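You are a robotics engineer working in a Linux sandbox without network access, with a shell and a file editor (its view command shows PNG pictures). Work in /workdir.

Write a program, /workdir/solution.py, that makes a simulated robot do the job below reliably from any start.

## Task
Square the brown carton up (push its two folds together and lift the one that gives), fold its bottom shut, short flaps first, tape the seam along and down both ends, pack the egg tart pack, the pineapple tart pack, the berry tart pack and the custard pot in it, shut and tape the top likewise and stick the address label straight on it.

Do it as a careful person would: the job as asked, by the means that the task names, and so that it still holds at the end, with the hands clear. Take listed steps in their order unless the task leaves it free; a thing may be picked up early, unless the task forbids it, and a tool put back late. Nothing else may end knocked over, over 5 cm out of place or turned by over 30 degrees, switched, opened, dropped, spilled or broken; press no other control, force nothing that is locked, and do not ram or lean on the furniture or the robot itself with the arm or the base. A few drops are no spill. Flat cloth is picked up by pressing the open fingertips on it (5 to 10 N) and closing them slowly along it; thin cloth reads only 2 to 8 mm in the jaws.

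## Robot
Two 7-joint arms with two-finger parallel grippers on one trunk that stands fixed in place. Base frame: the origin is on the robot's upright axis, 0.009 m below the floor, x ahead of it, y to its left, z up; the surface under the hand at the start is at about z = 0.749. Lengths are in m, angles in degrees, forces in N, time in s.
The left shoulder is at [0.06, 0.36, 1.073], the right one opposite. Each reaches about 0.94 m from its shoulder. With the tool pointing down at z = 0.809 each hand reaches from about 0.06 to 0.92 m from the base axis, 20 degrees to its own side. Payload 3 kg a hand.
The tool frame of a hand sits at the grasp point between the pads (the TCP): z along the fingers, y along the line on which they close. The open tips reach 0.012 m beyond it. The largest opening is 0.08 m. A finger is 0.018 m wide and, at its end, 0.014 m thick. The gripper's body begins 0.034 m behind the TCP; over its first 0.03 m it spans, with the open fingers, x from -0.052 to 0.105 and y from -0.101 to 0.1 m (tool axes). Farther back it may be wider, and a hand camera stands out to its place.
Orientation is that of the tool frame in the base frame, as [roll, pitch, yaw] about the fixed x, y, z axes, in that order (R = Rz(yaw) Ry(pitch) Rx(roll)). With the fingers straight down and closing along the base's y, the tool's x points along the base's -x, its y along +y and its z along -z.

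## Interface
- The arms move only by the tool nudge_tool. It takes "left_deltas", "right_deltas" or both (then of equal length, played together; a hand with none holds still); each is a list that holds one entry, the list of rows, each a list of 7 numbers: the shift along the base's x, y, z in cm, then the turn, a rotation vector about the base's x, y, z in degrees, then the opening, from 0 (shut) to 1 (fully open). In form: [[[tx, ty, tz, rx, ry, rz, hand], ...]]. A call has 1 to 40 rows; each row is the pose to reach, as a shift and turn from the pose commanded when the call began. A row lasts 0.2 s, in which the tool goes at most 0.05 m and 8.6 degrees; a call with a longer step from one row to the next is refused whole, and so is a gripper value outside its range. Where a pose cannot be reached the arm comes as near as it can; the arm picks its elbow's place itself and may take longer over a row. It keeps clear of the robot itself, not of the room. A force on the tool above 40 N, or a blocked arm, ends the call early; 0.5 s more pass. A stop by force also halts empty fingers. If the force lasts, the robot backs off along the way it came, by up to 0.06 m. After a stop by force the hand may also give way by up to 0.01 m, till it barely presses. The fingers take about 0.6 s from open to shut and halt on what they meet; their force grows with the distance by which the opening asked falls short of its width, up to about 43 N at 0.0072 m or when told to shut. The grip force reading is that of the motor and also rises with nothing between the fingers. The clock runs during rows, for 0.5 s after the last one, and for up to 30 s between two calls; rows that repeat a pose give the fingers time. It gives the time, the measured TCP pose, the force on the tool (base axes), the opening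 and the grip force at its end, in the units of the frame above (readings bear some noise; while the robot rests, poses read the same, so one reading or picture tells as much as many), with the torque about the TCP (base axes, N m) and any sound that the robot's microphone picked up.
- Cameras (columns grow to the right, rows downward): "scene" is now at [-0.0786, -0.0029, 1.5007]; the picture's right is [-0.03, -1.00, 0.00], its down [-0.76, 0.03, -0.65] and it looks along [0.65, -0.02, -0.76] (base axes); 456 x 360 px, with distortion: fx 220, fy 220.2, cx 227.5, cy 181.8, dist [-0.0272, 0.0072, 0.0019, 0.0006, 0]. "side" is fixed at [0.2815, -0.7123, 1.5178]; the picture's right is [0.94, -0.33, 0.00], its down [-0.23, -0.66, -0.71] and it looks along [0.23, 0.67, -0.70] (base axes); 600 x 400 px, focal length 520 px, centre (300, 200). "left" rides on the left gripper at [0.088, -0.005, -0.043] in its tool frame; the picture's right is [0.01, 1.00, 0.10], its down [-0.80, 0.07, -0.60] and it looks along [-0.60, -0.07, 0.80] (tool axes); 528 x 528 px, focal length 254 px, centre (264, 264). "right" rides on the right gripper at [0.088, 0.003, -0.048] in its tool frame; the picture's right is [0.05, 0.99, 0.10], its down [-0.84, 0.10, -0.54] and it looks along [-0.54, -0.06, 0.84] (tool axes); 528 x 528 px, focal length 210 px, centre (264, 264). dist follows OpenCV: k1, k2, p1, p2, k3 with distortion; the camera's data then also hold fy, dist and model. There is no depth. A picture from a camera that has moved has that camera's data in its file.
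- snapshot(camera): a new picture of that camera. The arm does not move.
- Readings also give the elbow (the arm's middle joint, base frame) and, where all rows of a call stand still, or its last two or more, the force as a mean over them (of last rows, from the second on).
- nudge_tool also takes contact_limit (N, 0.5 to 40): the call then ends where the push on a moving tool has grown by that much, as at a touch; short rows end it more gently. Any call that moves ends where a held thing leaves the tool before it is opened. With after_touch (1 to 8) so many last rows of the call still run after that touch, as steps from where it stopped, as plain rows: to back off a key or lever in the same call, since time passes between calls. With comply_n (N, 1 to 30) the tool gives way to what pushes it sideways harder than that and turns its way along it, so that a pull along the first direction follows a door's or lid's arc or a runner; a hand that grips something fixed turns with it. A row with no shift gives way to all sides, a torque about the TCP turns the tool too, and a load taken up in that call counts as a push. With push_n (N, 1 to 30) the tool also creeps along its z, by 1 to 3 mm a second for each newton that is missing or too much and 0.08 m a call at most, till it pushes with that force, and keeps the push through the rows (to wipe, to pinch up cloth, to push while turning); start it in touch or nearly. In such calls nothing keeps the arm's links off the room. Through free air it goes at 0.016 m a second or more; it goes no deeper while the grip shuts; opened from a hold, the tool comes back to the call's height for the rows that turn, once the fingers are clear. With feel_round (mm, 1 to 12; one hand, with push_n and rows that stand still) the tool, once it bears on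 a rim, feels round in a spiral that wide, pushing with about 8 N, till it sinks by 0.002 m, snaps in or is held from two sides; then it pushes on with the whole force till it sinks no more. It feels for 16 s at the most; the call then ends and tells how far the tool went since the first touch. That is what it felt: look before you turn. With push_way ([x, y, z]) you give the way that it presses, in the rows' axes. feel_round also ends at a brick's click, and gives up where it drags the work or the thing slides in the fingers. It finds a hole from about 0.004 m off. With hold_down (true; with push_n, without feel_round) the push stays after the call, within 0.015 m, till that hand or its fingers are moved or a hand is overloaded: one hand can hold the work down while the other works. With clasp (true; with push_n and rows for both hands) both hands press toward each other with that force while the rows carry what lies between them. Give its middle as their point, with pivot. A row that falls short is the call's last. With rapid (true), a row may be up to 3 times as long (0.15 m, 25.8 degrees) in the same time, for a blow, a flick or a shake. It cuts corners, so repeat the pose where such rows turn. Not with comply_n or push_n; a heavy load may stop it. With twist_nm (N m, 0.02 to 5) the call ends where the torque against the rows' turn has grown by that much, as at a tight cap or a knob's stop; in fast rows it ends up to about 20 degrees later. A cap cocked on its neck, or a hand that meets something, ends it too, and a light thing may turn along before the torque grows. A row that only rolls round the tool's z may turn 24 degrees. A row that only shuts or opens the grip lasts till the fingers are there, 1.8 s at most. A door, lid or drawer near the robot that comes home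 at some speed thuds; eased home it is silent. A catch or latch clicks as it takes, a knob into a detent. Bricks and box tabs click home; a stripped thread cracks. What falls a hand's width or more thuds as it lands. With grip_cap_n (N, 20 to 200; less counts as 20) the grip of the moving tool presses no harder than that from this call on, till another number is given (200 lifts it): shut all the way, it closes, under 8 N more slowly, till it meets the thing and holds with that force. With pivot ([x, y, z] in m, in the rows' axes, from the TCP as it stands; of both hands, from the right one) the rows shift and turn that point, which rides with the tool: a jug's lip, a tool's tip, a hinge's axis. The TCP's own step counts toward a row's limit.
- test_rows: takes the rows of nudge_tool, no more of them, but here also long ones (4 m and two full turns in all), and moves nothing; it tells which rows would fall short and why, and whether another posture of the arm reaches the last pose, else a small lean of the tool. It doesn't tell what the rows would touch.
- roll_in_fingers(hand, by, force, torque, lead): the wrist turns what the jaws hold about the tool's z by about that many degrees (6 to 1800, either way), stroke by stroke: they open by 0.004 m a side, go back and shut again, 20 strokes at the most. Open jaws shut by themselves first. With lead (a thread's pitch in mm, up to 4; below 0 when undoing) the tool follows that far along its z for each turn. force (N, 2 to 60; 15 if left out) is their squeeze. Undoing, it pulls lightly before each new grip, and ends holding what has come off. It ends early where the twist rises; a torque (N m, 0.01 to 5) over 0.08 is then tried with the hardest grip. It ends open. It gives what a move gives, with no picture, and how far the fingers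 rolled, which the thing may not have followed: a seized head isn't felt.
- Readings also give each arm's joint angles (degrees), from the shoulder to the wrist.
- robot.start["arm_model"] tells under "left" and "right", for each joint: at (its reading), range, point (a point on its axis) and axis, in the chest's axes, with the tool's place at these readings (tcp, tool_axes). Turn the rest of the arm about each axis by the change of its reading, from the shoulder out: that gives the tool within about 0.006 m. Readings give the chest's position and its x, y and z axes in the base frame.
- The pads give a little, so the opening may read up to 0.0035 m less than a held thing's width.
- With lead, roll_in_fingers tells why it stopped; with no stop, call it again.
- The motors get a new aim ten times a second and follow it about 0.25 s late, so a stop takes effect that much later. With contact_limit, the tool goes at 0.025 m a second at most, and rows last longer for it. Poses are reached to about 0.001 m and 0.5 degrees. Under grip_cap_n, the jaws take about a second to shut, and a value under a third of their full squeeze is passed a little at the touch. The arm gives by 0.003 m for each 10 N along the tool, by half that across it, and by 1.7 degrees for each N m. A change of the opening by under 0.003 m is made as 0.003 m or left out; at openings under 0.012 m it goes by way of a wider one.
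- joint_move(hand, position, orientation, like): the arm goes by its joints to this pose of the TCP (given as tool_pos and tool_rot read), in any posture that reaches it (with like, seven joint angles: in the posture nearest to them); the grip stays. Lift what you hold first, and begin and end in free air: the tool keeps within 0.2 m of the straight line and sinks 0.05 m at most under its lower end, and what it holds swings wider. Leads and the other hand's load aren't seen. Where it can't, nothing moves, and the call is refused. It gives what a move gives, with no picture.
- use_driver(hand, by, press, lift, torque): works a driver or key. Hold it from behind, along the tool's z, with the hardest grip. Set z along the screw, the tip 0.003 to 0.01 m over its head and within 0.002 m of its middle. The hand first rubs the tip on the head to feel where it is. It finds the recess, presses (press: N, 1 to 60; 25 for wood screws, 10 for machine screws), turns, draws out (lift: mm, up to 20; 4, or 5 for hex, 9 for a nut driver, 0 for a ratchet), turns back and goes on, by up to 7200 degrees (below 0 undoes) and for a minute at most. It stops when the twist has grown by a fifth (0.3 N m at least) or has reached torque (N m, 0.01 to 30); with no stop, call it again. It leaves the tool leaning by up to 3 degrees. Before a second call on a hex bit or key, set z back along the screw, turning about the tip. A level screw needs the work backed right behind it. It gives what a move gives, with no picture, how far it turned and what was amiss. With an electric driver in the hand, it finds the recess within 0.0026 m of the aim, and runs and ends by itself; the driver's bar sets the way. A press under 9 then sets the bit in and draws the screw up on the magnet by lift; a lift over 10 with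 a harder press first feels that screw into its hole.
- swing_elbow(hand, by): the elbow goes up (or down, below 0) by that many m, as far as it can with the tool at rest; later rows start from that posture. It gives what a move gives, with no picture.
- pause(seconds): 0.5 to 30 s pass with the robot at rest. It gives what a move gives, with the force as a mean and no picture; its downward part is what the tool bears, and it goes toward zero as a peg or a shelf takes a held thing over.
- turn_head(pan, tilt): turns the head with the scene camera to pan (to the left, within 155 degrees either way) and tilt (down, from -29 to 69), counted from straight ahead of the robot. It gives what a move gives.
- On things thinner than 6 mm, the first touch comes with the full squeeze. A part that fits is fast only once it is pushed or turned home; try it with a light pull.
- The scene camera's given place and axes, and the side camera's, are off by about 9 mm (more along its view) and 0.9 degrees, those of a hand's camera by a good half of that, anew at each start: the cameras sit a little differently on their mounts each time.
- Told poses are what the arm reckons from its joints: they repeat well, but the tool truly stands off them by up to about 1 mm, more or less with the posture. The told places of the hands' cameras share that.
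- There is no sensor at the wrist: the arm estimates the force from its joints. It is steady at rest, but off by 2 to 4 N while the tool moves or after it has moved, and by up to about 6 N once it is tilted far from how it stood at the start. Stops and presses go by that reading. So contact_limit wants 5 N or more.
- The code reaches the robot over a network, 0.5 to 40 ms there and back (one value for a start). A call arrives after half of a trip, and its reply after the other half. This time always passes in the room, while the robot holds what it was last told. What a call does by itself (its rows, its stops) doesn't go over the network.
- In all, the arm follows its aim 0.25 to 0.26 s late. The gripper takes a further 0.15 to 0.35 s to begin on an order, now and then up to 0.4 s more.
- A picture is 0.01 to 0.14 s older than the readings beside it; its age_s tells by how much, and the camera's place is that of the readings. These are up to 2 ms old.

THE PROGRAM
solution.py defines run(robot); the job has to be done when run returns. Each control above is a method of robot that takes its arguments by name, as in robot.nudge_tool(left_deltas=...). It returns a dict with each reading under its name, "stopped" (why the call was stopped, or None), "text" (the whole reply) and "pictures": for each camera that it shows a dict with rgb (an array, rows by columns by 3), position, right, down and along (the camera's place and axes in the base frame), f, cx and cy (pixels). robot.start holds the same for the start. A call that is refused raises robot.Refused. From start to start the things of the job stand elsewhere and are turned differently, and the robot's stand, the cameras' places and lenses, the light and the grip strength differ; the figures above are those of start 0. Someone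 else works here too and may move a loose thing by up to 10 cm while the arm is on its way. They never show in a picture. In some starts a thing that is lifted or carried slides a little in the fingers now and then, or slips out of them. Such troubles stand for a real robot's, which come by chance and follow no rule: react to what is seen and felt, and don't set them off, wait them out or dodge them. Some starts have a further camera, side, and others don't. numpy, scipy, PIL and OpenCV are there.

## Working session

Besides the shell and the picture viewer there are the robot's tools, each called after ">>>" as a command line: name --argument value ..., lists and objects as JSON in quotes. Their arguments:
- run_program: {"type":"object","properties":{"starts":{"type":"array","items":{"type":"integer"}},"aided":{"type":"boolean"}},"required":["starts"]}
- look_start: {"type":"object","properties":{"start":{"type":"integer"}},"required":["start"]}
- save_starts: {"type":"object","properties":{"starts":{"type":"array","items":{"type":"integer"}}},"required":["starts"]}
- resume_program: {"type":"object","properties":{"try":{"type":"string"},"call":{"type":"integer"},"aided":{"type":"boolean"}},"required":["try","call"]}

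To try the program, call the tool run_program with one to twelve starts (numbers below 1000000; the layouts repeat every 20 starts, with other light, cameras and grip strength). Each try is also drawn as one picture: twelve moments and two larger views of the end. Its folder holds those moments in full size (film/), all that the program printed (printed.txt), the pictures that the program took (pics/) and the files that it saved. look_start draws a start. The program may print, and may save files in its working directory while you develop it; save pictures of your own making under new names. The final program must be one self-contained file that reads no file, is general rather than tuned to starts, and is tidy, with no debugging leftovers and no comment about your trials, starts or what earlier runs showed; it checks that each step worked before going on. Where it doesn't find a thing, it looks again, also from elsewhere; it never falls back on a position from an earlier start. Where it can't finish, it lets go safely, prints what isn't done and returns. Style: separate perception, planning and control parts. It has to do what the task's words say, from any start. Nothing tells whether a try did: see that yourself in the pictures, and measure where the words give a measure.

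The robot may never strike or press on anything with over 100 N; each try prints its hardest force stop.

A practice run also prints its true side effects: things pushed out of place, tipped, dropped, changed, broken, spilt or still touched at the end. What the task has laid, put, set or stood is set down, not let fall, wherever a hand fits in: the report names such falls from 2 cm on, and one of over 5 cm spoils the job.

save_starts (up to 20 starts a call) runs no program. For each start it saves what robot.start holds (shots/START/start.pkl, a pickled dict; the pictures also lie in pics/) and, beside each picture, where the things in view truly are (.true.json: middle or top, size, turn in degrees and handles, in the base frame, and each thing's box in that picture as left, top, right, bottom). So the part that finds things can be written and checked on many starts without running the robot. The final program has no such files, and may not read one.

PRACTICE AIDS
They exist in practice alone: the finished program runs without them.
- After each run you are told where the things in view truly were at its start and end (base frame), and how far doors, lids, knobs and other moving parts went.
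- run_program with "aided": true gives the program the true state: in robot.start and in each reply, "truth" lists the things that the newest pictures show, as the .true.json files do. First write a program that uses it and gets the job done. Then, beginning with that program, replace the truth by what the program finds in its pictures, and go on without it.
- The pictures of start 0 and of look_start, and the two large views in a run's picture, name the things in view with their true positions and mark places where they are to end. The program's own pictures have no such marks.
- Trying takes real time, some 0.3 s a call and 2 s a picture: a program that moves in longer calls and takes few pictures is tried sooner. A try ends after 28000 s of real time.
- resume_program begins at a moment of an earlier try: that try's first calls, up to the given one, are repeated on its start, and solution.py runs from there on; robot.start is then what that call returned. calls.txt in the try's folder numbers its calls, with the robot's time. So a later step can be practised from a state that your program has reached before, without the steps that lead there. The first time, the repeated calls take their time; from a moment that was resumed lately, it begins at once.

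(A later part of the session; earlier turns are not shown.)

>>> run_program --starts '[93018,61008,24000,35005,88004,17001]'

```text
start 93018: the program ran to its end; ended at 1259 s after 779 calls; force stops 0; side effects: none; picture: runs/108_start93018/film.png
truly, at the start (base frame, m): brown carton middle [0.512, 0.053, 0.748], turned -96.0 degrees; egg tart pack middle [0.534, 0.258, 0.762], turned 99.0 degrees; brown carton inside top [0.468, 0.058, 0.83], turned -96.0 degrees; pineapple tart pack middle [0.444, 0.27, 0.762], turned -87.0 degrees; berry tart pack middle [0.342, 0.177, 0.762], turned 90.0 degrees; custard pot middle [0.607, 0.272, 0.774], turned -94.0 degrees; address label middle [0.73, -0.329, 0.822], turned -59.0 degrees; carton leaflet middle [0.781, 0.008, 0.879], turned -95.0 degrees; brown carton back top flap middle [0.587, -0.115, 0.758], turned to 0.0 degrees (shut 90.0, open 0.0); brown carton right top flap middle [0.58, -0.154, 0.751], turned to -0.0 degrees (shut 90.0, open 0.0); label feeder middle [0.752, -0.315, 0.784], turned -59.0 degrees; folded white t-shirt middle [0.506, 0.525, 0.795], turned -93.0 degrees; brown carton back wall middle [0.497, -0.106, 0.758], turned to 178.0 degrees (shut 90.0, open 0.0); brown carton right wall middle [0.493, -0.146, 0.751], turned to 2.0 degrees (shut 90.0, open 0.0); red tape gun middle [0.5, -0.314, 0.775], turned -18.0 degrees; folded white t-shirt middle [0.517, 0.532, 0.775], turned -92.0 degrees
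truly, at the end (base frame, m): brown carton middle [0.566, 0.056, 0.799], turned -35.0 degrees; egg tart pack middle [0.451, 0.039, 0.77], turned 57.0 degrees; brown carton inside top [0.52, -0.011, 0.754], turned -35.0 degrees; pineapple tart pack middle [0.595, -0.057, 0.77], turned -125.0 degrees; berry tart pack middle [0.523, -0.009, 0.766], turned 56.0 degrees; custard pot middle [0.519, -0.014, 0.809], turned -175.0 degrees; address label middle [0.497, -0.046, 0.852], turned 55.0 degrees; folded white t-shirt middle [0.506, 0.525, 0.795], turned -93.0 degrees
truly, parts that move: brown carton back top flap turns from 90 (shut) to 0 (open) degrees: 0 at the start, -86.8 to 90.1 on the way, 90 at the end; brown carton right top flap turns from 90 (shut) to 0 (open) degrees: -0 at the start, -0 to 118.5 on the way, 89.8 at the end; brown carton back wall turns from 90 (shut) to 0 (open) degrees: 178 at the start, 45 to 178 on the way, 90.4 at the end; brown carton right wall turns from 90 (shut) to 0 (open) degrees: 2 at the start, 2 to 135 on the way, 89.6 at the end; brown carton left bottom flap turns from 90 (shut) to 0 (open) degrees: 0 at the start, 0 to 145.8 on the way, 89.7 at the end; brown carton left wall turns from 90 (shut) to 0 (open) degrees: 2 at the start, 2 to 135 on the way, 89.6 at the end; brown carton left top flap turns from 90 (shut) to 0 (open) degrees: 0 at the start, 0 to 117.3 on the way, 89.8 at the end; brown carton front top flap turns from 90 (shut) to 0 (open) degrees: 0 at the start, -86.9 to 90.1 on the way, 90 at the end
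Trouble: the egg tart pack has been moved.
The job is done.

start 61008: the program ran to its end; ended at 1147 s after 695 calls; force stops 0; side effects: none; picture: runs/108_start61008/film.png
truly, at the start (base frame, m): brown carton middle [0.537, -0.008, 0.737], turned -125.0 degrees; egg tart pack middle [0.617, 0.232, 0.753], turned -75.0 degrees; brown carton inside top [0.501, 0.018, 0.818], turned -125.0 degrees; pineapple tart pack middle [0.512, 0.262, 0.753], turned -104.0 degrees; berry tart pack middle [0.413, 0.259, 0.753], turned -75.0 degrees; custard pot middle [0.754, 0.169, 0.765], turned -38.0 degrees; address label middle [0.806, -0.339, 0.81], turned -61.0 degrees; folded white t-shirt middle [0.594, 0.505, 0.784], turned -95.0 degrees; folded white t-shirt middle [0.605, 0.512, 0.764], turned -94.0 degrees; folded white t-shirt middle [0.601, 0.503, 0.744], turned -97.0 degrees; red tape gun middle [0.568, -0.302, 0.764], turned 23.0 degrees; brown carton back top flap middle [0.52, -0.191, 0.746], turned to 0.0 degrees (shut 90.0, open 0.0); brown carton left bottom flap middle [0.489, 0.075, 0.743], turned to 0.0 degrees (shut 90.0, open 0.0); brown carton right top flap middle [0.493, -0.222, 0.74], turned to -0.0 degrees (shut 90.0, open 0.0); label feeder middle [0.828, -0.327, 0.772], turned -61.0 degrees; brown carton back wall middle [0.445, -0.138, 0.746], turned to 178.0 degrees (shut 90.0, open 0.0)
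truly, at the end (base frame, m): brown carton middle [0.592, 0.022, 0.787], turned -23.0 degrees; egg tart pack middle [0.481, -0.016, 0.76], turned 70.0 degrees; brown carton inside top [0.561, -0.053, 0.743], turned -23.0 degrees; pineapple tart pack middle [0.636, -0.084, 0.76], turned -118.0 degrees; berry tart pack middle [0.564, -0.051, 0.757], turned -112.0 degrees; custard pot middle [0.563, -0.048, 0.805], turned 72.0 degrees; address label middle [0.547, -0.086, 0.84], turned 68.0 degrees
truly, parts that move: brown carton back top flap turns from 90 (shut) to 0 (open) degrees: 0 at the start, -87 to 90.2 on the way, 90.1 at the end; brown carton left bottom flap turns from 90 (shut) to 0 (open) degrees: 0 at the start, 0 to 145.1 on the way, 89.7 at the end; brown carton right top flap turns from 90 (shut) to 0 (open) degrees: -0 at the start, -0 to 116.7 on the way, 89.8 at the end; brown carton back wall turns from 90 (shut) to 0 (open) degrees: 178 at the start, 45 to 178 on the way, 90.5 at the end; brown carton left wall turns from 90 (shut) to 0 (open) degrees: 2 at the start, 2 to 135 on the way, 89.5 at the end; brown carton front bottom flap turns from 90 (shut) to 0 (open) degrees: 0 at the start, 0 to 90.3 on the way, 90 at the end; brown carton left top flap turns from 90 (shut) to 0 (open) degrees: 0 at the start, 0 to 117.6 on the way, 89.8 at the end; brown carton front top flap turns from 90 (shut) to 0 (open) degrees: 0 at the start, -87.3 to 90.2 on the way, 90.1 at the end
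The job is done.

start 24000: the program ran to its end; ended at 1264 s after 780 calls; force stops 0; side effects: none; picture: runs/108_start24000/film.png
truly, at the start (base frame, m): brown carton middle [0.434, -0.007, 0.75], turned -62.0 degrees; egg tart pack middle [0.351, 0.189, 0.766], turned -105.0 degrees; brown carton inside top [0.394, -0.027, 0.832], turned -62.0 degrees; pineapple tart pack middle [0.645, 0.089, 0.766], turned -126.0 degrees; berry tart pack middle [0.508, 0.256, 0.766], turned -88.0 degrees; custard pot middle [0.601, 0.258, 0.777], turned -129.0 degrees; address label middle [0.776, -0.291, 0.824], turned -74.0 degrees; brown carton back top flap middle [0.589, -0.106, 0.76], turned to 0.0 degrees (shut 90.0, open 0.0); brown carton back wall middle [0.508, -0.148, 0.76], turned to 178.0 degrees (shut 90.0, open 0.0); red tape gun middle [0.548, -0.327, 0.778], turned -4.0 degrees; brown carton back bottom flap middle [0.427, -0.191, 0.76], turned to 0.0 degrees (shut 90.0, open 0.0); label feeder middle [0.801, -0.284, 0.786], turned -74.0 degrees; brown carton left top flap middle [0.493, 0.069, 0.757], turned to 0.0 degrees (shut 90.0, open 0.0); folded white t-shirt middle [0.449, 0.48, 0.798], turned -86.0 degrees; brown carton front top flap middle [0.515, 0.036, 0.75], turned to 0.0 degrees (shut 90.0, open 0.0); brown carton left wall middle [0.415, 0.029, 0.757], turned to 2.0 degrees (shut 90.0, open 0.0)
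truly, at the end (base frame, m): brown carton middle [0.591, 0.024, 0.801], turned -22.0 degrees; egg tart pack middle [0.482, -0.017, 0.773], turned -108.0 degrees; brown carton inside top [0.56, -0.052, 0.756], turned -22.0 degrees; pineapple tart pack middle [0.639, -0.08, 0.773], turned -115.0 degrees; berry tart pack middle [0.562, -0.049, 0.769], turned -112.0 degrees; custard pot middle [0.559, -0.054, 0.815], turned 159.0 degrees; address label middle [0.544, -0.09, 0.853], turned -112.0 degrees; folded white t-shirt middle [0.449, 0.48, 0.798], turned -86.0 degrees; folded white t-shirt middle [0.459, 0.489, 0.777], turned -85.0 degrees
truly, parts that move: brown carton back top flap turns from 90 (shut) to 0 (open) degrees: 0 at the start, -87.5 to 90.3 on the way, 90.2 at the end; brown carton back wall turns from 90 (shut) to 0 (open) degrees: 178 at the start, 45 to 178 on the way, 90.5 at the end; brown carton back bottom flap turns from 90 (shut) to 0 (open) degrees: 0 at the start, 0 to 90.3 on the way, 90 at the end; brown carton left top flap turns from 90 (shut) to 0 (open) degrees: 0 at the start, 0 to 120.3 on the way, 89.9 at the end; brown carton front top flap turns from 90 (shut) to 0 (open) degrees: 0 at the start, -87.8 to 90.3 on the way, 90.2 at the end; brown carton left wall turns from 90 (shut) to 0 (open) degrees: 2 at the start, 2 to 135 on the way, 89.5 at the end; brown carton left bottom flap turns from 90 (shut) to 0 (open) degrees: 0 at the start, 0 to 145.9 on the way, 89.7 at the end; brown carton front bottom flap turns from 90 (shut) to 0 (open) degrees: 0 at the start, 0 to 90.3 on the way, 90 at the end
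Trouble: the berry tart pack has been moved.
The job is done.

start 35005: the program ran to its end; ended at 1212 s after 729 calls; force stops 0; side effects: none; picture: runs/108_start35005/film.png
truly, at the start (base frame, m): brown carton middle [0.459, 0.139, 0.751], turned -86.0 degrees; egg tart pack middle [0.433, 0.339, 0.767], turned 92.0 degrees; brown carton inside top [0.414, 0.136, 0.832], turned -86.0 degrees; pineapple tart pack middle [0.327, 0.371, 0.767], turned 104.0 degrees; berry tart pack middle [0.519, 0.355, 0.767], turned -72.0 degrees; custard pot middle [0.637, 0.301, 0.777], turned 56.0 degrees; address label middle [0.76, -0.189, 0.824], turned -86.0 degrees; folded white t-shirt middle [0.452, 0.61, 0.798], turned -86.0 degrees; brown carton back wall middle [0.471, -0.02, 0.76], turned to 178.0 degrees (shut 90.0, open 0.0); folded white t-shirt middle [0.462, 0.618, 0.778], turned -84.0 degrees; brown carton back top flap middle [0.562, -0.013, 0.76], turned to 0.0 degrees (shut 90.0, open 0.0); brown carton right wall middle [0.474, -0.061, 0.753], turned to 2.0 degrees (shut 90.0, open 0.0); brown carton back bottom flap middle [0.38, -0.027, 0.76], turned to 0.0 degrees (shut 90.0, open 0.0); folded white t-shirt middle [0.459, 0.609, 0.758], turned -87.0 degrees; brown carton right top flap middle [0.561, -0.054, 0.753], turned to -0.0 degrees (shut 90.0, open 0.0); brown carton right bottom flap middle [0.387, -0.067, 0.753], turned to -0.0 degrees (shut 90.0, open 0.0)
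truly, at the end (base frame, m): brown carton middle [0.592, 0.063, 0.801], turned -23.0 degrees; egg tart pack middle [0.48, 0.025, 0.774], turned -109.0 degrees; brown carton inside top [0.56, -0.012, 0.757], turned -23.0 degrees; pineapple tart pack middle [0.638, -0.046, 0.774], turned 65.0 degrees; berry tart pack middle [0.561, -0.012, 0.771], turned 67.0 degrees; custard pot middle [0.56, -0.016, 0.816], turned -15.0 degrees; address label middle [0.544, -0.051, 0.854], turned -114.0 degrees; folded white t-shirt middle [0.452, 0.61, 0.798], turned -86.0 degrees; folded white t-shirt middle [0.462, 0.618, 0.778], turned -84.0 degrees
truly, parts that move: brown carton back wall turns from 90 (shut) to 0 (open) degrees: 178 at the start, 45 to 178 on the way, 90.6 at the end; brown carton back top flap turns from 90 (shut) to 0 (open) degrees: 0 at the start, -87.8 to 90.3 on the way, 90.2 at the end; brown carton right wall turns from 90 (shut) to 0 (open) degrees: 2 at the start, 2 to 135 on the way, 89.4 at the end; brown carton back bottom flap turns from 90 (shut) to 0 (open) degrees: 0 at the start, 0 to 90.3 on the way, 90 at the end; brown carton right top flap turns from 90 (shut) to 0 (open) degrees: -0 at the start, -0 to 117.1 on the way, 89.9 at the end; brown carton right bottom flap turns from 90 (shut) to 0 (open) degrees: -0 at the start, -0 to 145.6 on the way, 89.7 at the end; brown carton left wall turns from 90 (shut) to 0 (open) degrees: 2 at the start, 2 to 135 on the way, 89.4 at the end; brown carton left top flap turns from 90 (shut) to 0 (open) degrees: 0 at the start, 0 to 115.6 on the way, 89.9 at the end
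The job is done.

start 88004: the program ran to its end; ended at 1281 s after 761 calls; force stops 0; side effects: none; picture: runs/108_start88004/film.png
truly, at the start (base frame, m): brown carton middle [0.45, 0.073, 0.744], turned -92.0 degrees; egg tart pack middle [0.281, 0.254, 0.759], turned 102.0 degrees; brown carton inside top [0.405, 0.074, 0.825], turned -92.0 degrees; pineapple tart pack middle [0.394, 0.292, 0.759], turned 51.0 degrees; berry tart pack middle [0.653, 0.063, 0.759], turned -141.0 degrees; custard pot middle [0.586, 0.25, 0.77], turned -138.0 degrees; address label middle [0.822, -0.248, 0.817], turned -107.0 degrees; brown carton back top flap middle [0.536, -0.09, 0.753], turned to 0.0 degrees (shut 90.0, open 0.0); brown carton right top flap middle [0.531, -0.13, 0.746], turned to -0.0 degrees (shut 90.0, open 0.0); brown carton back wall middle [0.445, -0.087, 0.753], turned to 178.0 degrees (shut 90.0, open 0.0); brown carton right wall middle [0.443, -0.127, 0.746], turned to 2.0 degrees (shut 90.0, open 0.0); red tape gun middle [0.501, -0.306, 0.771], turned 5.0 degrees; folded white t-shirt middle [0.446, 0.533, 0.791], turned -87.0 degrees; brown carton left top flap middle [0.539, 0.11, 0.75], turned to 0.0 degrees (shut 90.0, open 0.0); folded white t-shirt middle [0.456, 0.541, 0.771], turned -86.0 degrees; brown carton back bottom flap middle [0.353, -0.084, 0.753], turned to 0.0 degrees (shut 90.0, open 0.0)
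truly, at the end (base frame, m): brown carton middle [0.59, 0.023, 0.794], turned -23.0 degrees; egg tart pack middle [0.48, -0.017, 0.766], turned 71.0 degrees; brown carton inside top [0.559, -0.053, 0.75], turned -23.0 degrees; pineapple tart pack middle [0.638, -0.08, 0.766], turned 66.0 degrees; berry tart pack middle [0.561, -0.051, 0.763], turned -112.0 degrees; custard pot middle [0.558, -0.055, 0.808], turned 142.0 degrees; address label middle [0.543, -0.093, 0.847], turned -112.0 degrees; folded white t-shirt middle [0.446, 0.533, 0.791], turned -87.0 degrees; folded white t-shirt middle [0.456, 0.541, 0.771], turned -86.0 degrees
truly, parts that move: brown carton back top flap turns from 90 (shut) to 0 (open) degrees: 0 at the start, -87.4 to 90.2 on the way, 90.1 at the end; brown carton right top flap turns from 90 (shut) to 0 (open) degrees: -0 at the start, -0 to 119.2 on the way, 89.8 at the end; brown carton back wall turns from 90 (shut) to 0 (open) degrees: 178 at the start, 45 to 178 on the way, 90.4 at the end; brown carton right wall turns from 90 (shut) to 0 (open) degrees: 2 at the start, 2 to 135 on the way, 89.6 at the end; brown carton left top flap turns from 90 (shut) to 0 (open) degrees: 0 at the start, 0 to 118.4 on the way, 89.8 at the end; brown carton back bottom flap turns from 90 (shut) to 0 (open) degrees: 0 at the start, 0 to 90.3 on the way, 90 at the end; brown carton left wall turns from 90 (shut) to 0 (open) degrees: 2 at the start, 2 to 135 on the way, 89.6 at the end; brown carton front top flap turns from 90 (shut) to 0 (open) degrees: 0 at the start, -87.4 to 90.2 on the way, 90.1 at the end
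Trouble: a move was cut short (stopped in row 5 (left hand): the held thing left the tool; the commanded pose is now the measured one).
The job is done.

start 17001: the program ran to its end; ended at 1158 s after 740 calls; force stops 1, the hardest at 40 N; side effects: none; picture: runs/108_start17001/film.png
truly, at the start (base frame, m): brown carton middle [0.565, -0.039, 0.744], turned -87.0 degrees; egg tart pack middle [0.348, 0.138, 0.76], turned -85.0 degrees; brown carton inside top [0.521, -0.042, 0.826], turned -87.0 degrees; pineapple tart pack middle [0.554, 0.201, 0.76], turned -95.0 degrees; berry tart pack middle [0.47, 0.199, 0.76], turned -107.0 degrees; custard pot middle [0.655, 0.175, 0.77], turned -89.0 degrees; address label middle [0.781, -0.382, 0.818], turned -98.0 degrees; brown carton back wall middle [0.574, -0.199, 0.754], turned to 178.0 degrees (shut 90.0, open 0.0); brown carton back bottom flap middle [0.483, -0.204, 0.754], turned to 0.0 degrees (shut 90.0, open 0.0); brown carton back top flap middle [0.666, -0.194, 0.754], turned to 0.0 degrees (shut 90.0, open 0.0); folded white t-shirt middle [0.521, 0.426, 0.792], turned -92.0 degrees; brown carton front bottom flap middle [0.474, -0.045, 0.744], turned to 0.0 degrees (shut 90.0, open 0.0); brown carton left wall middle [0.563, 0.001, 0.751], turned to 2.0 degrees (shut 90.0, open 0.0); brown carton left bottom flap middle [0.475, -0.004, 0.751], turned to 0.0 degrees (shut 90.0, open 0.0); folded white t-shirt middle [0.532, 0.434, 0.771], turned -91.0 degrees; brown carton front top flap middle [0.656, -0.034, 0.744], turned to 0.0 degrees (shut 90.0, open 0.0)
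truly, at the end (base frame, m): brown carton middle [0.606, 0.016, 0.795], turned -35.0 degrees; egg tart pack middle [0.492, -0.001, 0.767], turned -120.0 degrees; brown carton inside top [0.56, -0.051, 0.75], turned -35.0 degrees; pineapple tart pack middle [0.631, -0.094, 0.767], turned 54.0 degrees; berry tart pack middle [0.564, -0.05, 0.764], turned -124.0 degrees; custard pot middle [0.562, -0.049, 0.809], turned -42.0 degrees; address label middle [0.538, -0.086, 0.848], turned -126.0 degrees
truly, parts that move: brown carton back wall turns from 90 (shut) to 0 (open) degrees: 178 at the start, 45 to 178 on the way, 90.6 at the end; brown carton back bottom flap turns from 90 (shut) to 0 (open) degrees: 0 at the start, 0 to 90.3 on the way, 90 at the end; brown carton back top flap turns from 90 (shut) to 0 (open) degrees: 0 at the start, -87.7 to 90.3 on the way, 90.2 at the end; brown carton front bottom flap turns from 90 (shut) to 0 (open) degrees: 0 at the start, 0 to 90.3 on the way, 90 at the end; brown carton left wall turns from 90 (shut) to 0 (open) degrees: 2 at the start, 2 to 135 on the way, 89.4 at the end; brown carton left bottom flap turns from 90 (shut) to 0 (open) degrees: 0 at the start, 0 to 146.2 on the way, 89.7 at the end; brown carton front top flap turns from 90 (shut) to 0 (open) degrees: 0 at the start, -86.9 to 90.3 on the way, 90.2 at the end; brown carton left top flap turns from 90 (shut) to 0 (open) degrees: 0 at the start, 0 to 119.1 on the way, 89.9 at the end
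Trouble: the flat carton has been moved.
The job is done.
```

```bash
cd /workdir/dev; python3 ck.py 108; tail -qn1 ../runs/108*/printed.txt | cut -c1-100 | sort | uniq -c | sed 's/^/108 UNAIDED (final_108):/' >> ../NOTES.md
```

```text
(no output)
```

View /workdir/v/ck.png

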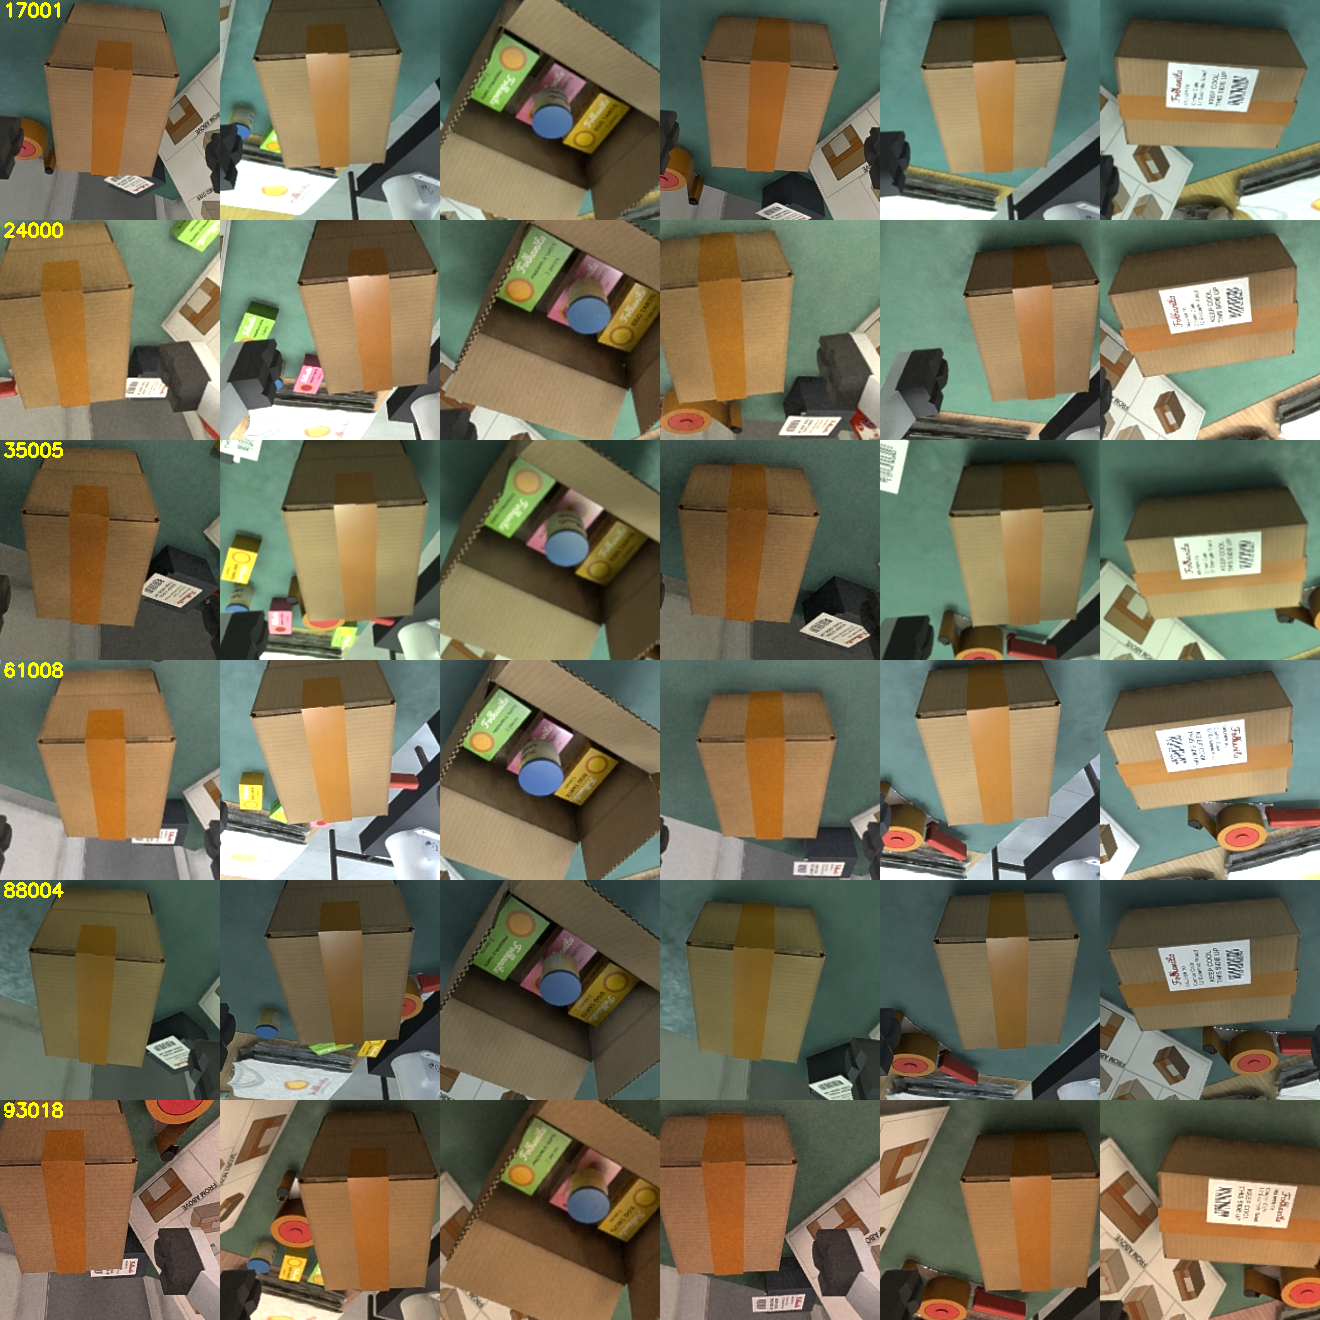

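```bash
cd /workdir; cmp solution.py bak/final_108.py && echo same
```

```text
same
```

>>> run_program --starts '[46002,57006,68009,79012,81013,92014]'

```text
start 46002: the program ran to its end; ended at 1316 s after 800 calls; force stops 0; side effects: none; picture: runs/109_start46002/film.png
truly, at the start (base frame, m): brown carton middle [0.407, -0.009, 0.741], turned -87.0 degrees; egg tart pack middle [0.458, 0.231, 0.757], turned -73.0 degrees; brown carton inside top [0.363, -0.011, 0.823], turned -87.0 degrees; pineapple tart pack middle [0.633, 0.213, 0.757], turned -71.0 degrees; berry tart pack middle [0.359, 0.208, 0.757], turned 90.0 degrees; custard pot middle [0.668, 0.089, 0.77], turned 62.0 degrees; address label middle [0.732, -0.376, 0.814], turned -89.0 degrees; brown carton left top flap middle [0.493, 0.035, 0.748], turned to 0.0 degrees (shut 90.0, open 0.0); brown carton back top flap middle [0.506, -0.164, 0.751], turned to 0.0 degrees (shut 90.0, open 0.0); brown carton left wall middle [0.405, 0.031, 0.748], turned to 2.0 degrees (shut 90.0, open 0.0); red tape gun middle [0.522, -0.369, 0.768], turned 53.0 degrees; brown carton back wall middle [0.415, -0.169, 0.751], turned to 178.0 degrees (shut 90.0, open 0.0); brown carton front top flap middle [0.499, -0.005, 0.741], turned to 0.0 degrees (shut 90.0, open 0.0); folded white t-shirt middle [0.52, 0.458, 0.788], turned -94.0 degrees; brown carton left bottom flap middle [0.318, 0.027, 0.748], turned to 0.0 degrees (shut 90.0, open 0.0); folded white t-shirt middle [0.531, 0.465, 0.768], turned -93.0 degrees
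truly, at the end (base frame, m): brown carton middle [0.59, 0.022, 0.792], turned -23.0 degrees; egg tart pack middle [0.479, -0.017, 0.764], turned -111.0 degrees; brown carton inside top [0.559, -0.053, 0.747], turned -23.0 degrees; pineapple tart pack middle [0.638, -0.079, 0.764], turned 67.0 degrees; berry tart pack middle [0.561, -0.051, 0.76], turned 68.0 degrees; custard pot middle [0.557, -0.05, 0.808], turned 129.0 degrees; address label middle [0.544, -0.092, 0.844], turned -112.0 degrees
truly, parts that move: brown carton left top flap turns from 90 (shut) to 0 (open) degrees: 0 at the start, 0 to 121.2 on the way, 89.9 at the end; brown carton back top flap turns from 90 (shut) to 0 (open) degrees: 0 at the start, -88 to 90.3 on the way, 90.2 at the end; brown carton left wall turns from 90 (shut) to 0 (open) degrees: 2 at the start, 2 to 135 on the way, 89.5 at the end; brown carton back wall turns from 90 (shut) to 0 (open) degrees: 178 at the start, 45 to 178 on the way, 90.5 at the end; brown carton front top flap turns from 90 (shut) to 0 (open) degrees: 0 at the start, -86.8 to 90.3 on the way, 90.2 at the end; brown carton left bottom flap turns from 90 (shut) to 0 (open) degrees: 0 at the start, 0 to 147 on the way, 89.7 at the end; brown carton back bottom flap turns from 90 (shut) to 0 (open) degrees: 0 at the start, 0 to 90.3 on the way, 90 at the end; brown carton front bottom flap turns from 90 (shut) to 0 (open) degrees: 0 at the start, 0 to 90.3 on the way, 90 at the end
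Trouble: a move was cut short (stopped in row 18 (right hand): the force on the tool changed by as much as was asked; the commanded pose now lies on the row's line, as far along as the tool got).
Trouble: a move was cut short (stopped in row 16 (right hand): the force on the tool changed by as much as was asked; the commanded pose now lies on the row's line, as far along as the tool got).
Trouble: the berry tart pack has been moved.
The job is done.

start 57006: the program ran to its end; ended at 956 s after 572 calls; force stops 0; side effects: pineapple tarts was dropped, not set down; pineapple tart pack was let fall 30 cm into its place; picture: runs/109_start57006/film.png
truly, at the start (base frame, m): brown carton middle [0.459, -0.077, 0.751], turned -81.0 degrees; egg tart pack middle [0.381, 0.103, 0.767], turned 178.0 degrees; brown carton inside top [0.415, -0.084, 0.833], turned -81.0 degrees; pineapple tart pack middle [0.533, 0.136, 0.767], turned 78.0 degrees; berry tart pack middle [0.622, 0.098, 0.767], turned -91.0 degrees; custard pot middle [0.664, -0.102, 0.779], turned -11.0 degrees; address label middle [0.79, -0.438, 0.824], turned -112.0 degrees; brown carton back wall middle [0.485, -0.234, 0.76], turned to 178.0 degrees (shut 90.0, open 0.0); brown carton right top flap middle [0.578, -0.26, 0.754], turned to -0.0 degrees (shut 90.0, open 0.0); red tape gun middle [0.445, -0.439, 0.778], turned -3.0 degrees; brown carton back top flap middle [0.575, -0.22, 0.76], turned to 0.0 degrees (shut 90.0, open 0.0); brown carton right bottom flap middle [0.405, -0.288, 0.754], turned to -0.0 degrees (shut 90.0, open 0.0); brown carton back bottom flap middle [0.395, -0.249, 0.76], turned to 0.0 degrees (shut 90.0, open 0.0); brown carton left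 top flap middle [0.539, -0.023, 0.758], turned to 0.0 degrees (shut 90.0, open 0.0); brown carton left wall middle [0.453, -0.037, 0.758], turned to 2.0 degrees (shut 90.0, open 0.0); brown carton front top flap middle [0.549, -0.062, 0.751], turned to 0.0 degrees (shut 90.0, open 0.0)
truly, at the end (base frame, m): brown carton middle [0.598, -0.051, 0.802], turned -63.0 degrees; egg tart pack middle [0.496, -0.025, 0.774], turned -150.0 degrees; brown carton inside top [0.525, -0.088, 0.757], turned -63.0 degrees; pineapple tart pack middle [0.529, -0.153, 0.787], turned 107.0 degrees; berry tart pack middle [0.35, 0.041, 0.767], turned -91.0 degrees; custard pot middle [0.71, 0.101, 0.779], turned -98.0 degrees; address label middle [0.79, -0.438, 0.824], turned -112.0 degrees
truly, parts that move: brown carton back wall turns from 90 (shut) to 0 (open) degrees: 178 at the start, 45 to 178 on the way, 92 at the end; brown carton right top flap turns from 90 (shut) to 0 (open) degrees: -0 at the start, -0 to -0 on the way, 0 at the end; brown carton back top flap turns from 90 (shut) to 0 (open) degrees: 0 at the start, -89.2 to 0.6 on the way, -50.8 at the end; brown carton right bottom flap turns from 90 (shut) to 0 (open) degrees: -0 at the start, -0 to 147.8 on the way, 89.8 at the end; brown carton back bottom flap turns from 90 (shut) to 0 (open) degrees: 0 at the start, 0 to 90.3 on the way, 90 at the end; brown carton left top flap turns from 90 (shut) to 0 (open) degrees: 0 at the start, 0 to 0 on the way, -0 at the end; brown carton left wall turns from 90 (shut) to 0 (open) degrees: 2 at the start, 2 to 135 on the way, 88 at the end; brown carton front top flap turns from 90 (shut) to 0 (open) degrees: 0 at the start, -87.6 to 1 on the way, -50.6 at the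 end
Trouble: the arm was stopped (stopped (left hand): the held thing left the tool; the commanded pose is now the measured one).
Trouble: the pineapple tart pack is not to be seen.
Trouble: the pineapple tart pack is not to be seen.
Trouble: the pineapple tart pack is not to be seen.
Not done: pack item 2 of 4; pack item 3 of 4; pack item 4 of 4; fold the short flaps at the top; fold the long flaps at the top; tape the top; turn the carton for the label; stick the label on.

start 68009: the program ran to its end; ended at 1346 s after 800 calls; force stops 0; side effects: none; picture: runs/109_start68009/film.png
truly, at the start (base frame, m): brown carton middle [0.422, -0.074, 0.749], turned -83.0 degrees; egg tart pack middle [0.626, 0.064, 0.763], turned -83.0 degrees; brown carton inside top [0.377, -0.079, 0.831], turned -83.0 degrees; pineapple tart pack middle [0.369, 0.165, 0.763], turned 77.0 degrees; berry tart pack middle [0.499, 0.199, 0.763], turned -161.0 degrees; custard pot middle [0.621, -0.053, 0.777], turned 154.0 degrees; address label middle [0.792, -0.381, 0.822], turned -122.0 degrees; brown carton back top flap middle [0.531, -0.222, 0.758], turned to 0.0 degrees (shut 90.0, open 0.0); red tape gun middle [0.479, -0.43, 0.776], turned 1.0 degrees; brown carton back wall middle [0.44, -0.233, 0.758], turned to 178.0 degrees (shut 90.0, open 0.0); brown carton back bottom flap middle [0.349, -0.243, 0.758], turned to 0.0 degrees (shut 90.0, open 0.0); folded white t-shirt middle [0.461, 0.409, 0.796], turned -89.0 degrees; brown carton front top flap middle [0.512, -0.064, 0.749], turned to 0.0 degrees (shut 90.0, open 0.0); folded white t-shirt middle [0.472, 0.417, 0.776], turned -88.0 degrees; white t-shirt middle [0.791, 0.402, 0.793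], its own corners (two of the hem, then the upper outer ends) [[0.89, 0.361, 0.749], [0.858, 0.379, 0.749], [0.887, 0.443, 0.778], [0.886, 0.429, 0.751]], the middle of its top edge [0.732, 0.423, 0.826], 12% lying open; label feeder middle [0.814, -0.395, 0.785], turned -122.0 degrees
truly, at the end (base frame, m): brown carton middle [0.607, 0.017, 0.8], turned -35.0 degrees; egg tart pack middle [0.492, -0.002, 0.771], turned 56.0 degrees; brown carton inside top [0.56, -0.05, 0.755], turned -35.0 degrees; pineapple tart pack middle [0.634, -0.097, 0.771], turned 53.0 degrees; berry tart pack middle [0.561, -0.05, 0.767], turned -126.0 degrees; custard pot middle [0.558, -0.052, 0.813], turned 77.0 degrees; address label middle [0.539, -0.084, 0.852], turned -124.0 degrees; folded white t-shirt middle [0.461, 0.409, 0.796], turned -89.0 degrees
truly, parts that move: brown carton back top flap turns from 90 (shut) to 0 (open) degrees: 0 at the start, -86.3 to 90.1 on the way, 90.1 at the end; brown carton back wall turns from 90 (shut) to 0 (open) degrees: 178 at the start, 45 to 178 on the way, 90.6 at the end; brown carton back bottom flap turns from 90 (shut) to 0 (open) degrees: 0 at the start, 0 to 90.3 on the way, 90 at the end; brown carton front top flap turns from 90 (shut) to 0 (open) degrees: 0 at the start, -86.1 to 90.1 on the way, 90.1 at the end; brown carton left top flap turns from 90 (shut) to 0 (open) degrees: 0 at the start, 0 to 116.7 on the way, 89.8 at the end; brown carton left wall turns from 90 (shut) to 0 (open) degrees: 2 at the start, 2 to 135 on the way, 89.4 at the end; brown carton front bottom flap turns from 90 (shut) to 0 (open) degrees: 0 at the start, 0 to 90.3 on the way, 90 at the end; brown carton left bottom flap turns from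 90 (shut) to 0 (open) degrees: 0 at the start, 0 to 145.3 on the way, 89.7 at the end
Trouble: the custard pot has been moved.
The job is done.

start 79012: the program ran to its end; ended at 1186 s after 683 calls; force stops 0; side effects: none; picture: runs/109_start79012/film.png
truly, at the start (base frame, m): brown carton middle [0.496, -0.103, 0.734], turned -95.0 degrees; egg tart pack middle [0.422, 0.11, 0.749], turned -77.0 degrees; brown carton inside top [0.452, -0.098, 0.816], turned -95.0 degrees; pineapple tart pack middle [0.557, 0.13, 0.749], turned 142.0 degrees; berry tart pack middle [0.695, -0.115, 0.749], turned -32.0 degrees; custard pot middle [0.691, 0.037, 0.76], turned -27.0 degrees; address label middle [0.738, -0.476, 0.808], turned -95.0 degrees; red tape gun middle [0.474, -0.481, 0.761], turned 0.0 degrees; brown carton back wall middle [0.482, -0.262, 0.744], turned to 178.0 degrees (shut 90.0, open 0.0); brown carton back top flap middle [0.573, -0.27, 0.744], turned to 0.0 degrees (shut 90.0, open 0.0); folded white t-shirt middle [0.568, 0.363, 0.781], turned -95.0 degrees; brown carton back bottom flap middle [0.391, -0.253, 0.744], turned to 0.0 degrees (shut 90.0, open 0.0); folded white t-shirt middle [0.58, 0.37, 0.761], turned -94.0 degrees; folded white t-shirt middle [0.575, 0.361, 0.741], turned -97.0 degrees; label feeder middle [0.764, -0.479, 0.77], turned -95.0 degrees; brown carton front top flap middle [0.587, -0.111, 0.734], turned to 0.0 degrees (shut 90.0, open 0.0)
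truly, at the end (base frame, m): brown carton middle [0.592, 0.023, 0.785], turned -23.0 degrees; egg tart pack middle [0.483, -0.02, 0.757], turned 70.0 degrees; brown carton inside top [0.56, -0.053, 0.74], turned -23.0 degrees; pineapple tart pack middle [0.639, -0.082, 0.757], turned -114.0 degrees; berry tart pack middle [0.562, -0.054, 0.753], turned -113.0 degrees; custard pot middle [0.562, -0.05, 0.798], turned 42.0 degrees; address label middle [0.544, -0.091, 0.837], turned -112.0 degrees
truly, parts that move: brown carton back wall turns from 90 (shut) to 0 (open) degrees: 178 at the start, 45 to 178 on the way, 90.6 at the end; brown carton back top flap turns from 90 (shut) to 0 (open) degrees: 0 at the start, -88.8 to 90.3 on the way, 90.2 at the end; brown carton back bottom flap turns from 90 (shut) to 0 (open) degrees: 0 at the start, 0 to 90.3 on the way, 90 at the end; brown carton front top flap turns from 90 (shut) to 0 (open) degrees: 0 at the start, -87.9 to 90.3 on the way, 90.2 at the end; brown carton left top flap turns from 90 (shut) to 0 (open) degrees: 0 at the start, 0 to 120.9 on the way, 89.9 at the end; brown carton left wall turns from 90 (shut) to 0 (open) degrees: 2 at the start, 2 to 135 on the way, 89.4 at the end; brown carton left bottom flap turns from 90 (shut) to 0 (open) degrees: 0 at the start, 0 to 145.1 on the way, 89.7 at the end; brown carton front bottom flap turns from 90 (shut) to 0 (open) degrees: 0 at the start, 0 to 90.3 on the way, 90 at the end
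The job is done.

start 81013: the program ran to its end; ended at 1239 s after 756 calls; force stops 0; side effects: none; picture: runs/109_start81013/film.png
truly, at the start (base frame, m): brown carton middle [0.565, -0.08, 0.734], turned -86.0 degrees; egg tart pack middle [0.68, 0.176, 0.751], turned 88.0 degrees; brown carton inside top [0.52, -0.083, 0.816], turned -86.0 degrees; pineapple tart pack middle [0.499, 0.171, 0.751], turned -86.0 degrees; berry tart pack middle [0.597, 0.141, 0.751], turned 96.0 degrees; custard pot middle [0.831, 0.116, 0.76], turned -62.0 degrees; address label middle [0.874, -0.419, 0.807], turned -92.0 degrees; brown carton back bottom flap middle [0.485, -0.246, 0.744], turned to 0.0 degrees (shut 90.0, open 0.0); brown carton back wall middle [0.576, -0.24, 0.744], turned to 178.0 degrees (shut 90.0, open 0.0); brown carton right bottom flap middle [0.492, -0.286, 0.737], turned to -0.0 degrees (shut 90.0, open 0.0); brown carton right wall middle [0.579, -0.28, 0.737], turned to 2.0 degrees (shut 90.0, open 0.0); brown carton front bottom flap middle [0.473, -0.087, 0.734], turned to 0.0 degrees (shut 90.0, open 0.0); brown carton back top flap middle [0.667, -0.233, 0.744], turned to 0.0 degrees (shut 90.0, open 0.0); brown carton left bottom flap middle [0.474, -0.047, 0.741], turned to 0.0 degrees (shut 90.0, open 0.0); brown carton left wall middle [0.562, -0.04, 0.741], turned to 2.0 degrees (shut 90.0, open 0.0); brown carton front top flap middle [0.656, -0.073, 0.734], turned to 0.0 degrees (shut 90.0, open 0.0)
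truly, at the end (base frame, m): brown carton middle [0.591, 0.025, 0.785], turned -22.0 degrees; egg tart pack middle [0.482, -0.017, 0.758], turned -107.0 degrees; brown carton inside top [0.56, -0.051, 0.74], turned -22.0 degrees; pineapple tart pack middle [0.641, -0.081, 0.758], turned -115.0 degrees; berry tart pack middle [0.562, -0.05, 0.754], turned -112.0 degrees; address label middle [0.545, -0.086, 0.837], turned -114.0 degrees
truly, parts that move: brown carton back bottom flap turns from 90 (shut) to 0 (open) degrees: 0 at the start, 0 to 90.3 on the way, 90 at the end; brown carton back wall turns from 90 (shut) to 0 (open) degrees: 178 at the start, 45 to 178 on the way, 90.6 at the end; brown carton right bottom flap turns from 90 (shut) to 0 (open) degrees: -0 at the start, -0 to 145.8 on the way, 89.7 at the end; brown carton right wall turns from 90 (shut) to 0 (open) degrees: 2 at the start, 2 to 135 on the way, 89.4 at the end; brown carton front bottom flap turns from 90 (shut) to 0 (open) degrees: 0 at the start, 0 to 90.3 on the way, 90 at the end; brown carton back top flap turns from 90 (shut) to 0 (open) degrees: 0 at the start, -88.3 to 90.3 on the way, 90.2 at the end; brown carton left bottom flap turns from 90 (shut) to 0 (open) degrees: 0 at the start, 0 to 145.4 on the way, 89.7 at the end; brown carton left wall turns from 90 (shut) to 0 (open) degrees: 2 at the start, 2 to 135 on the way, 89.4 at the end
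Trouble: the berry tart pack has been moved.
The job is done.

start 92014: the program ran to its end; ended at 1277 s after 747 calls; force stops 0; side effects: none; picture: runs/109_start92014/film.png
truly, at the start (base frame, m): brown carton middle [0.663, 0.035, 0.749], turned -125.0 degrees; egg tart pack middle [0.573, 0.277, 0.765], turned 68.0 degrees; brown carton inside top [0.626, 0.061, 0.831], turned -125.0 degrees; pineapple tart pack middle [0.696, 0.249, 0.765], turned -139.0 degrees; berry tart pack middle [0.452, 0.233, 0.765], turned 99.0 degrees; custard pot middle [0.778, 0.228, 0.775], turned 102.0 degrees; address label middle [0.863, -0.335, 0.823], turned -102.0 degrees; brown carton back wall middle [0.57, -0.096, 0.759], turned to 178.0 degrees (shut 90.0, open 0.0); brown carton back top flap middle [0.645, -0.148, 0.759], turned to 0.0 degrees (shut 90.0, open 0.0); brown carton back bottom flap middle [0.496, -0.043, 0.759], turned to 0.0 degrees (shut 90.0, open 0.0); brown carton right bottom flap middle [0.476, -0.078, 0.752], turned to -0.0 degrees (shut 90.0, open 0.0); brown carton front top flap middle [0.737, -0.018, 0.749], turned to 0.0 degrees (shut 90.0, open 0.0); red tape gun middle [0.624, -0.322, 0.777], turned -9.0 degrees; brown carton left wall middle [0.686, 0.068, 0.756], turned to 2.0 degrees (shut 90.0, open 0.0); brown carton left top flap middle [0.757, 0.017, 0.756], turned to 0.0 degrees (shut 90.0, open 0.0); brown carton front bottom flap middle [0.588, 0.088, 0.749], turned to 0.0 degrees (shut 90.0, open 0.0)
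truly, at the end (base frame, m): brown carton middle [0.59, 0.025, 0.8], turned -22.0 degrees; egg tart pack middle [0.486, -0.016, 0.772], turned -112.0 degrees; pineapple tart pack middle [0.642, -0.081, 0.772], turned -114.0 degrees; berry tart pack middle [0.561, -0.049, 0.769], turned 68.0 degrees; custard pot middle [0.558, -0.052, 0.813], turned 124.0 degrees; address label middle [0.544, -0.09, 0.853], turned -112.0 degrees
truly, parts that move: brown carton back wall turns from 90 (shut) to 0 (open) degrees: 178 at the start, 45 to 178 on the way, 90.4 at the end; brown carton back top flap turns from 90 (shut) to 0 (open) degrees: 0 at the start, -88.2 to 90.3 on the way, 90.2 at the end; brown carton back bottom flap turns from 90 (shut) to 0 (open) degrees: 0 at the start, 0 to 90.3 on the way, 90 at the end; brown carton right bottom flap turns from 90 (shut) to 0 (open) degrees: -0 at the start, -0 to 146.5 on the way, 89.7 at the end; brown carton front top flap turns from 90 (shut) to 0 (open) degrees: 0 at the start, -87.5 to 90.3 on the way, 90.2 at the end; brown carton left wall turns from 90 (shut) to 0 (open) degrees: 2 at the start, 2 to 135 on the way, 89.6 at the end; brown carton left top flap turns from 90 (shut) to 0 (open) degrees: 0 at the start, 0 to 120 on the way, 89.9 at the end; brown carton front bottom flap turns from 90 (shut) to 0 (open) degrees: 0 at the start, 0 to 90.3 on the way, 90 at the end
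The job is done.
```

```bash
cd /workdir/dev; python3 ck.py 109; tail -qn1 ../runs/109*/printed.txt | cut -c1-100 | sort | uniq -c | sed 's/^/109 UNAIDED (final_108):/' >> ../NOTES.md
```

```text
(no output)
```

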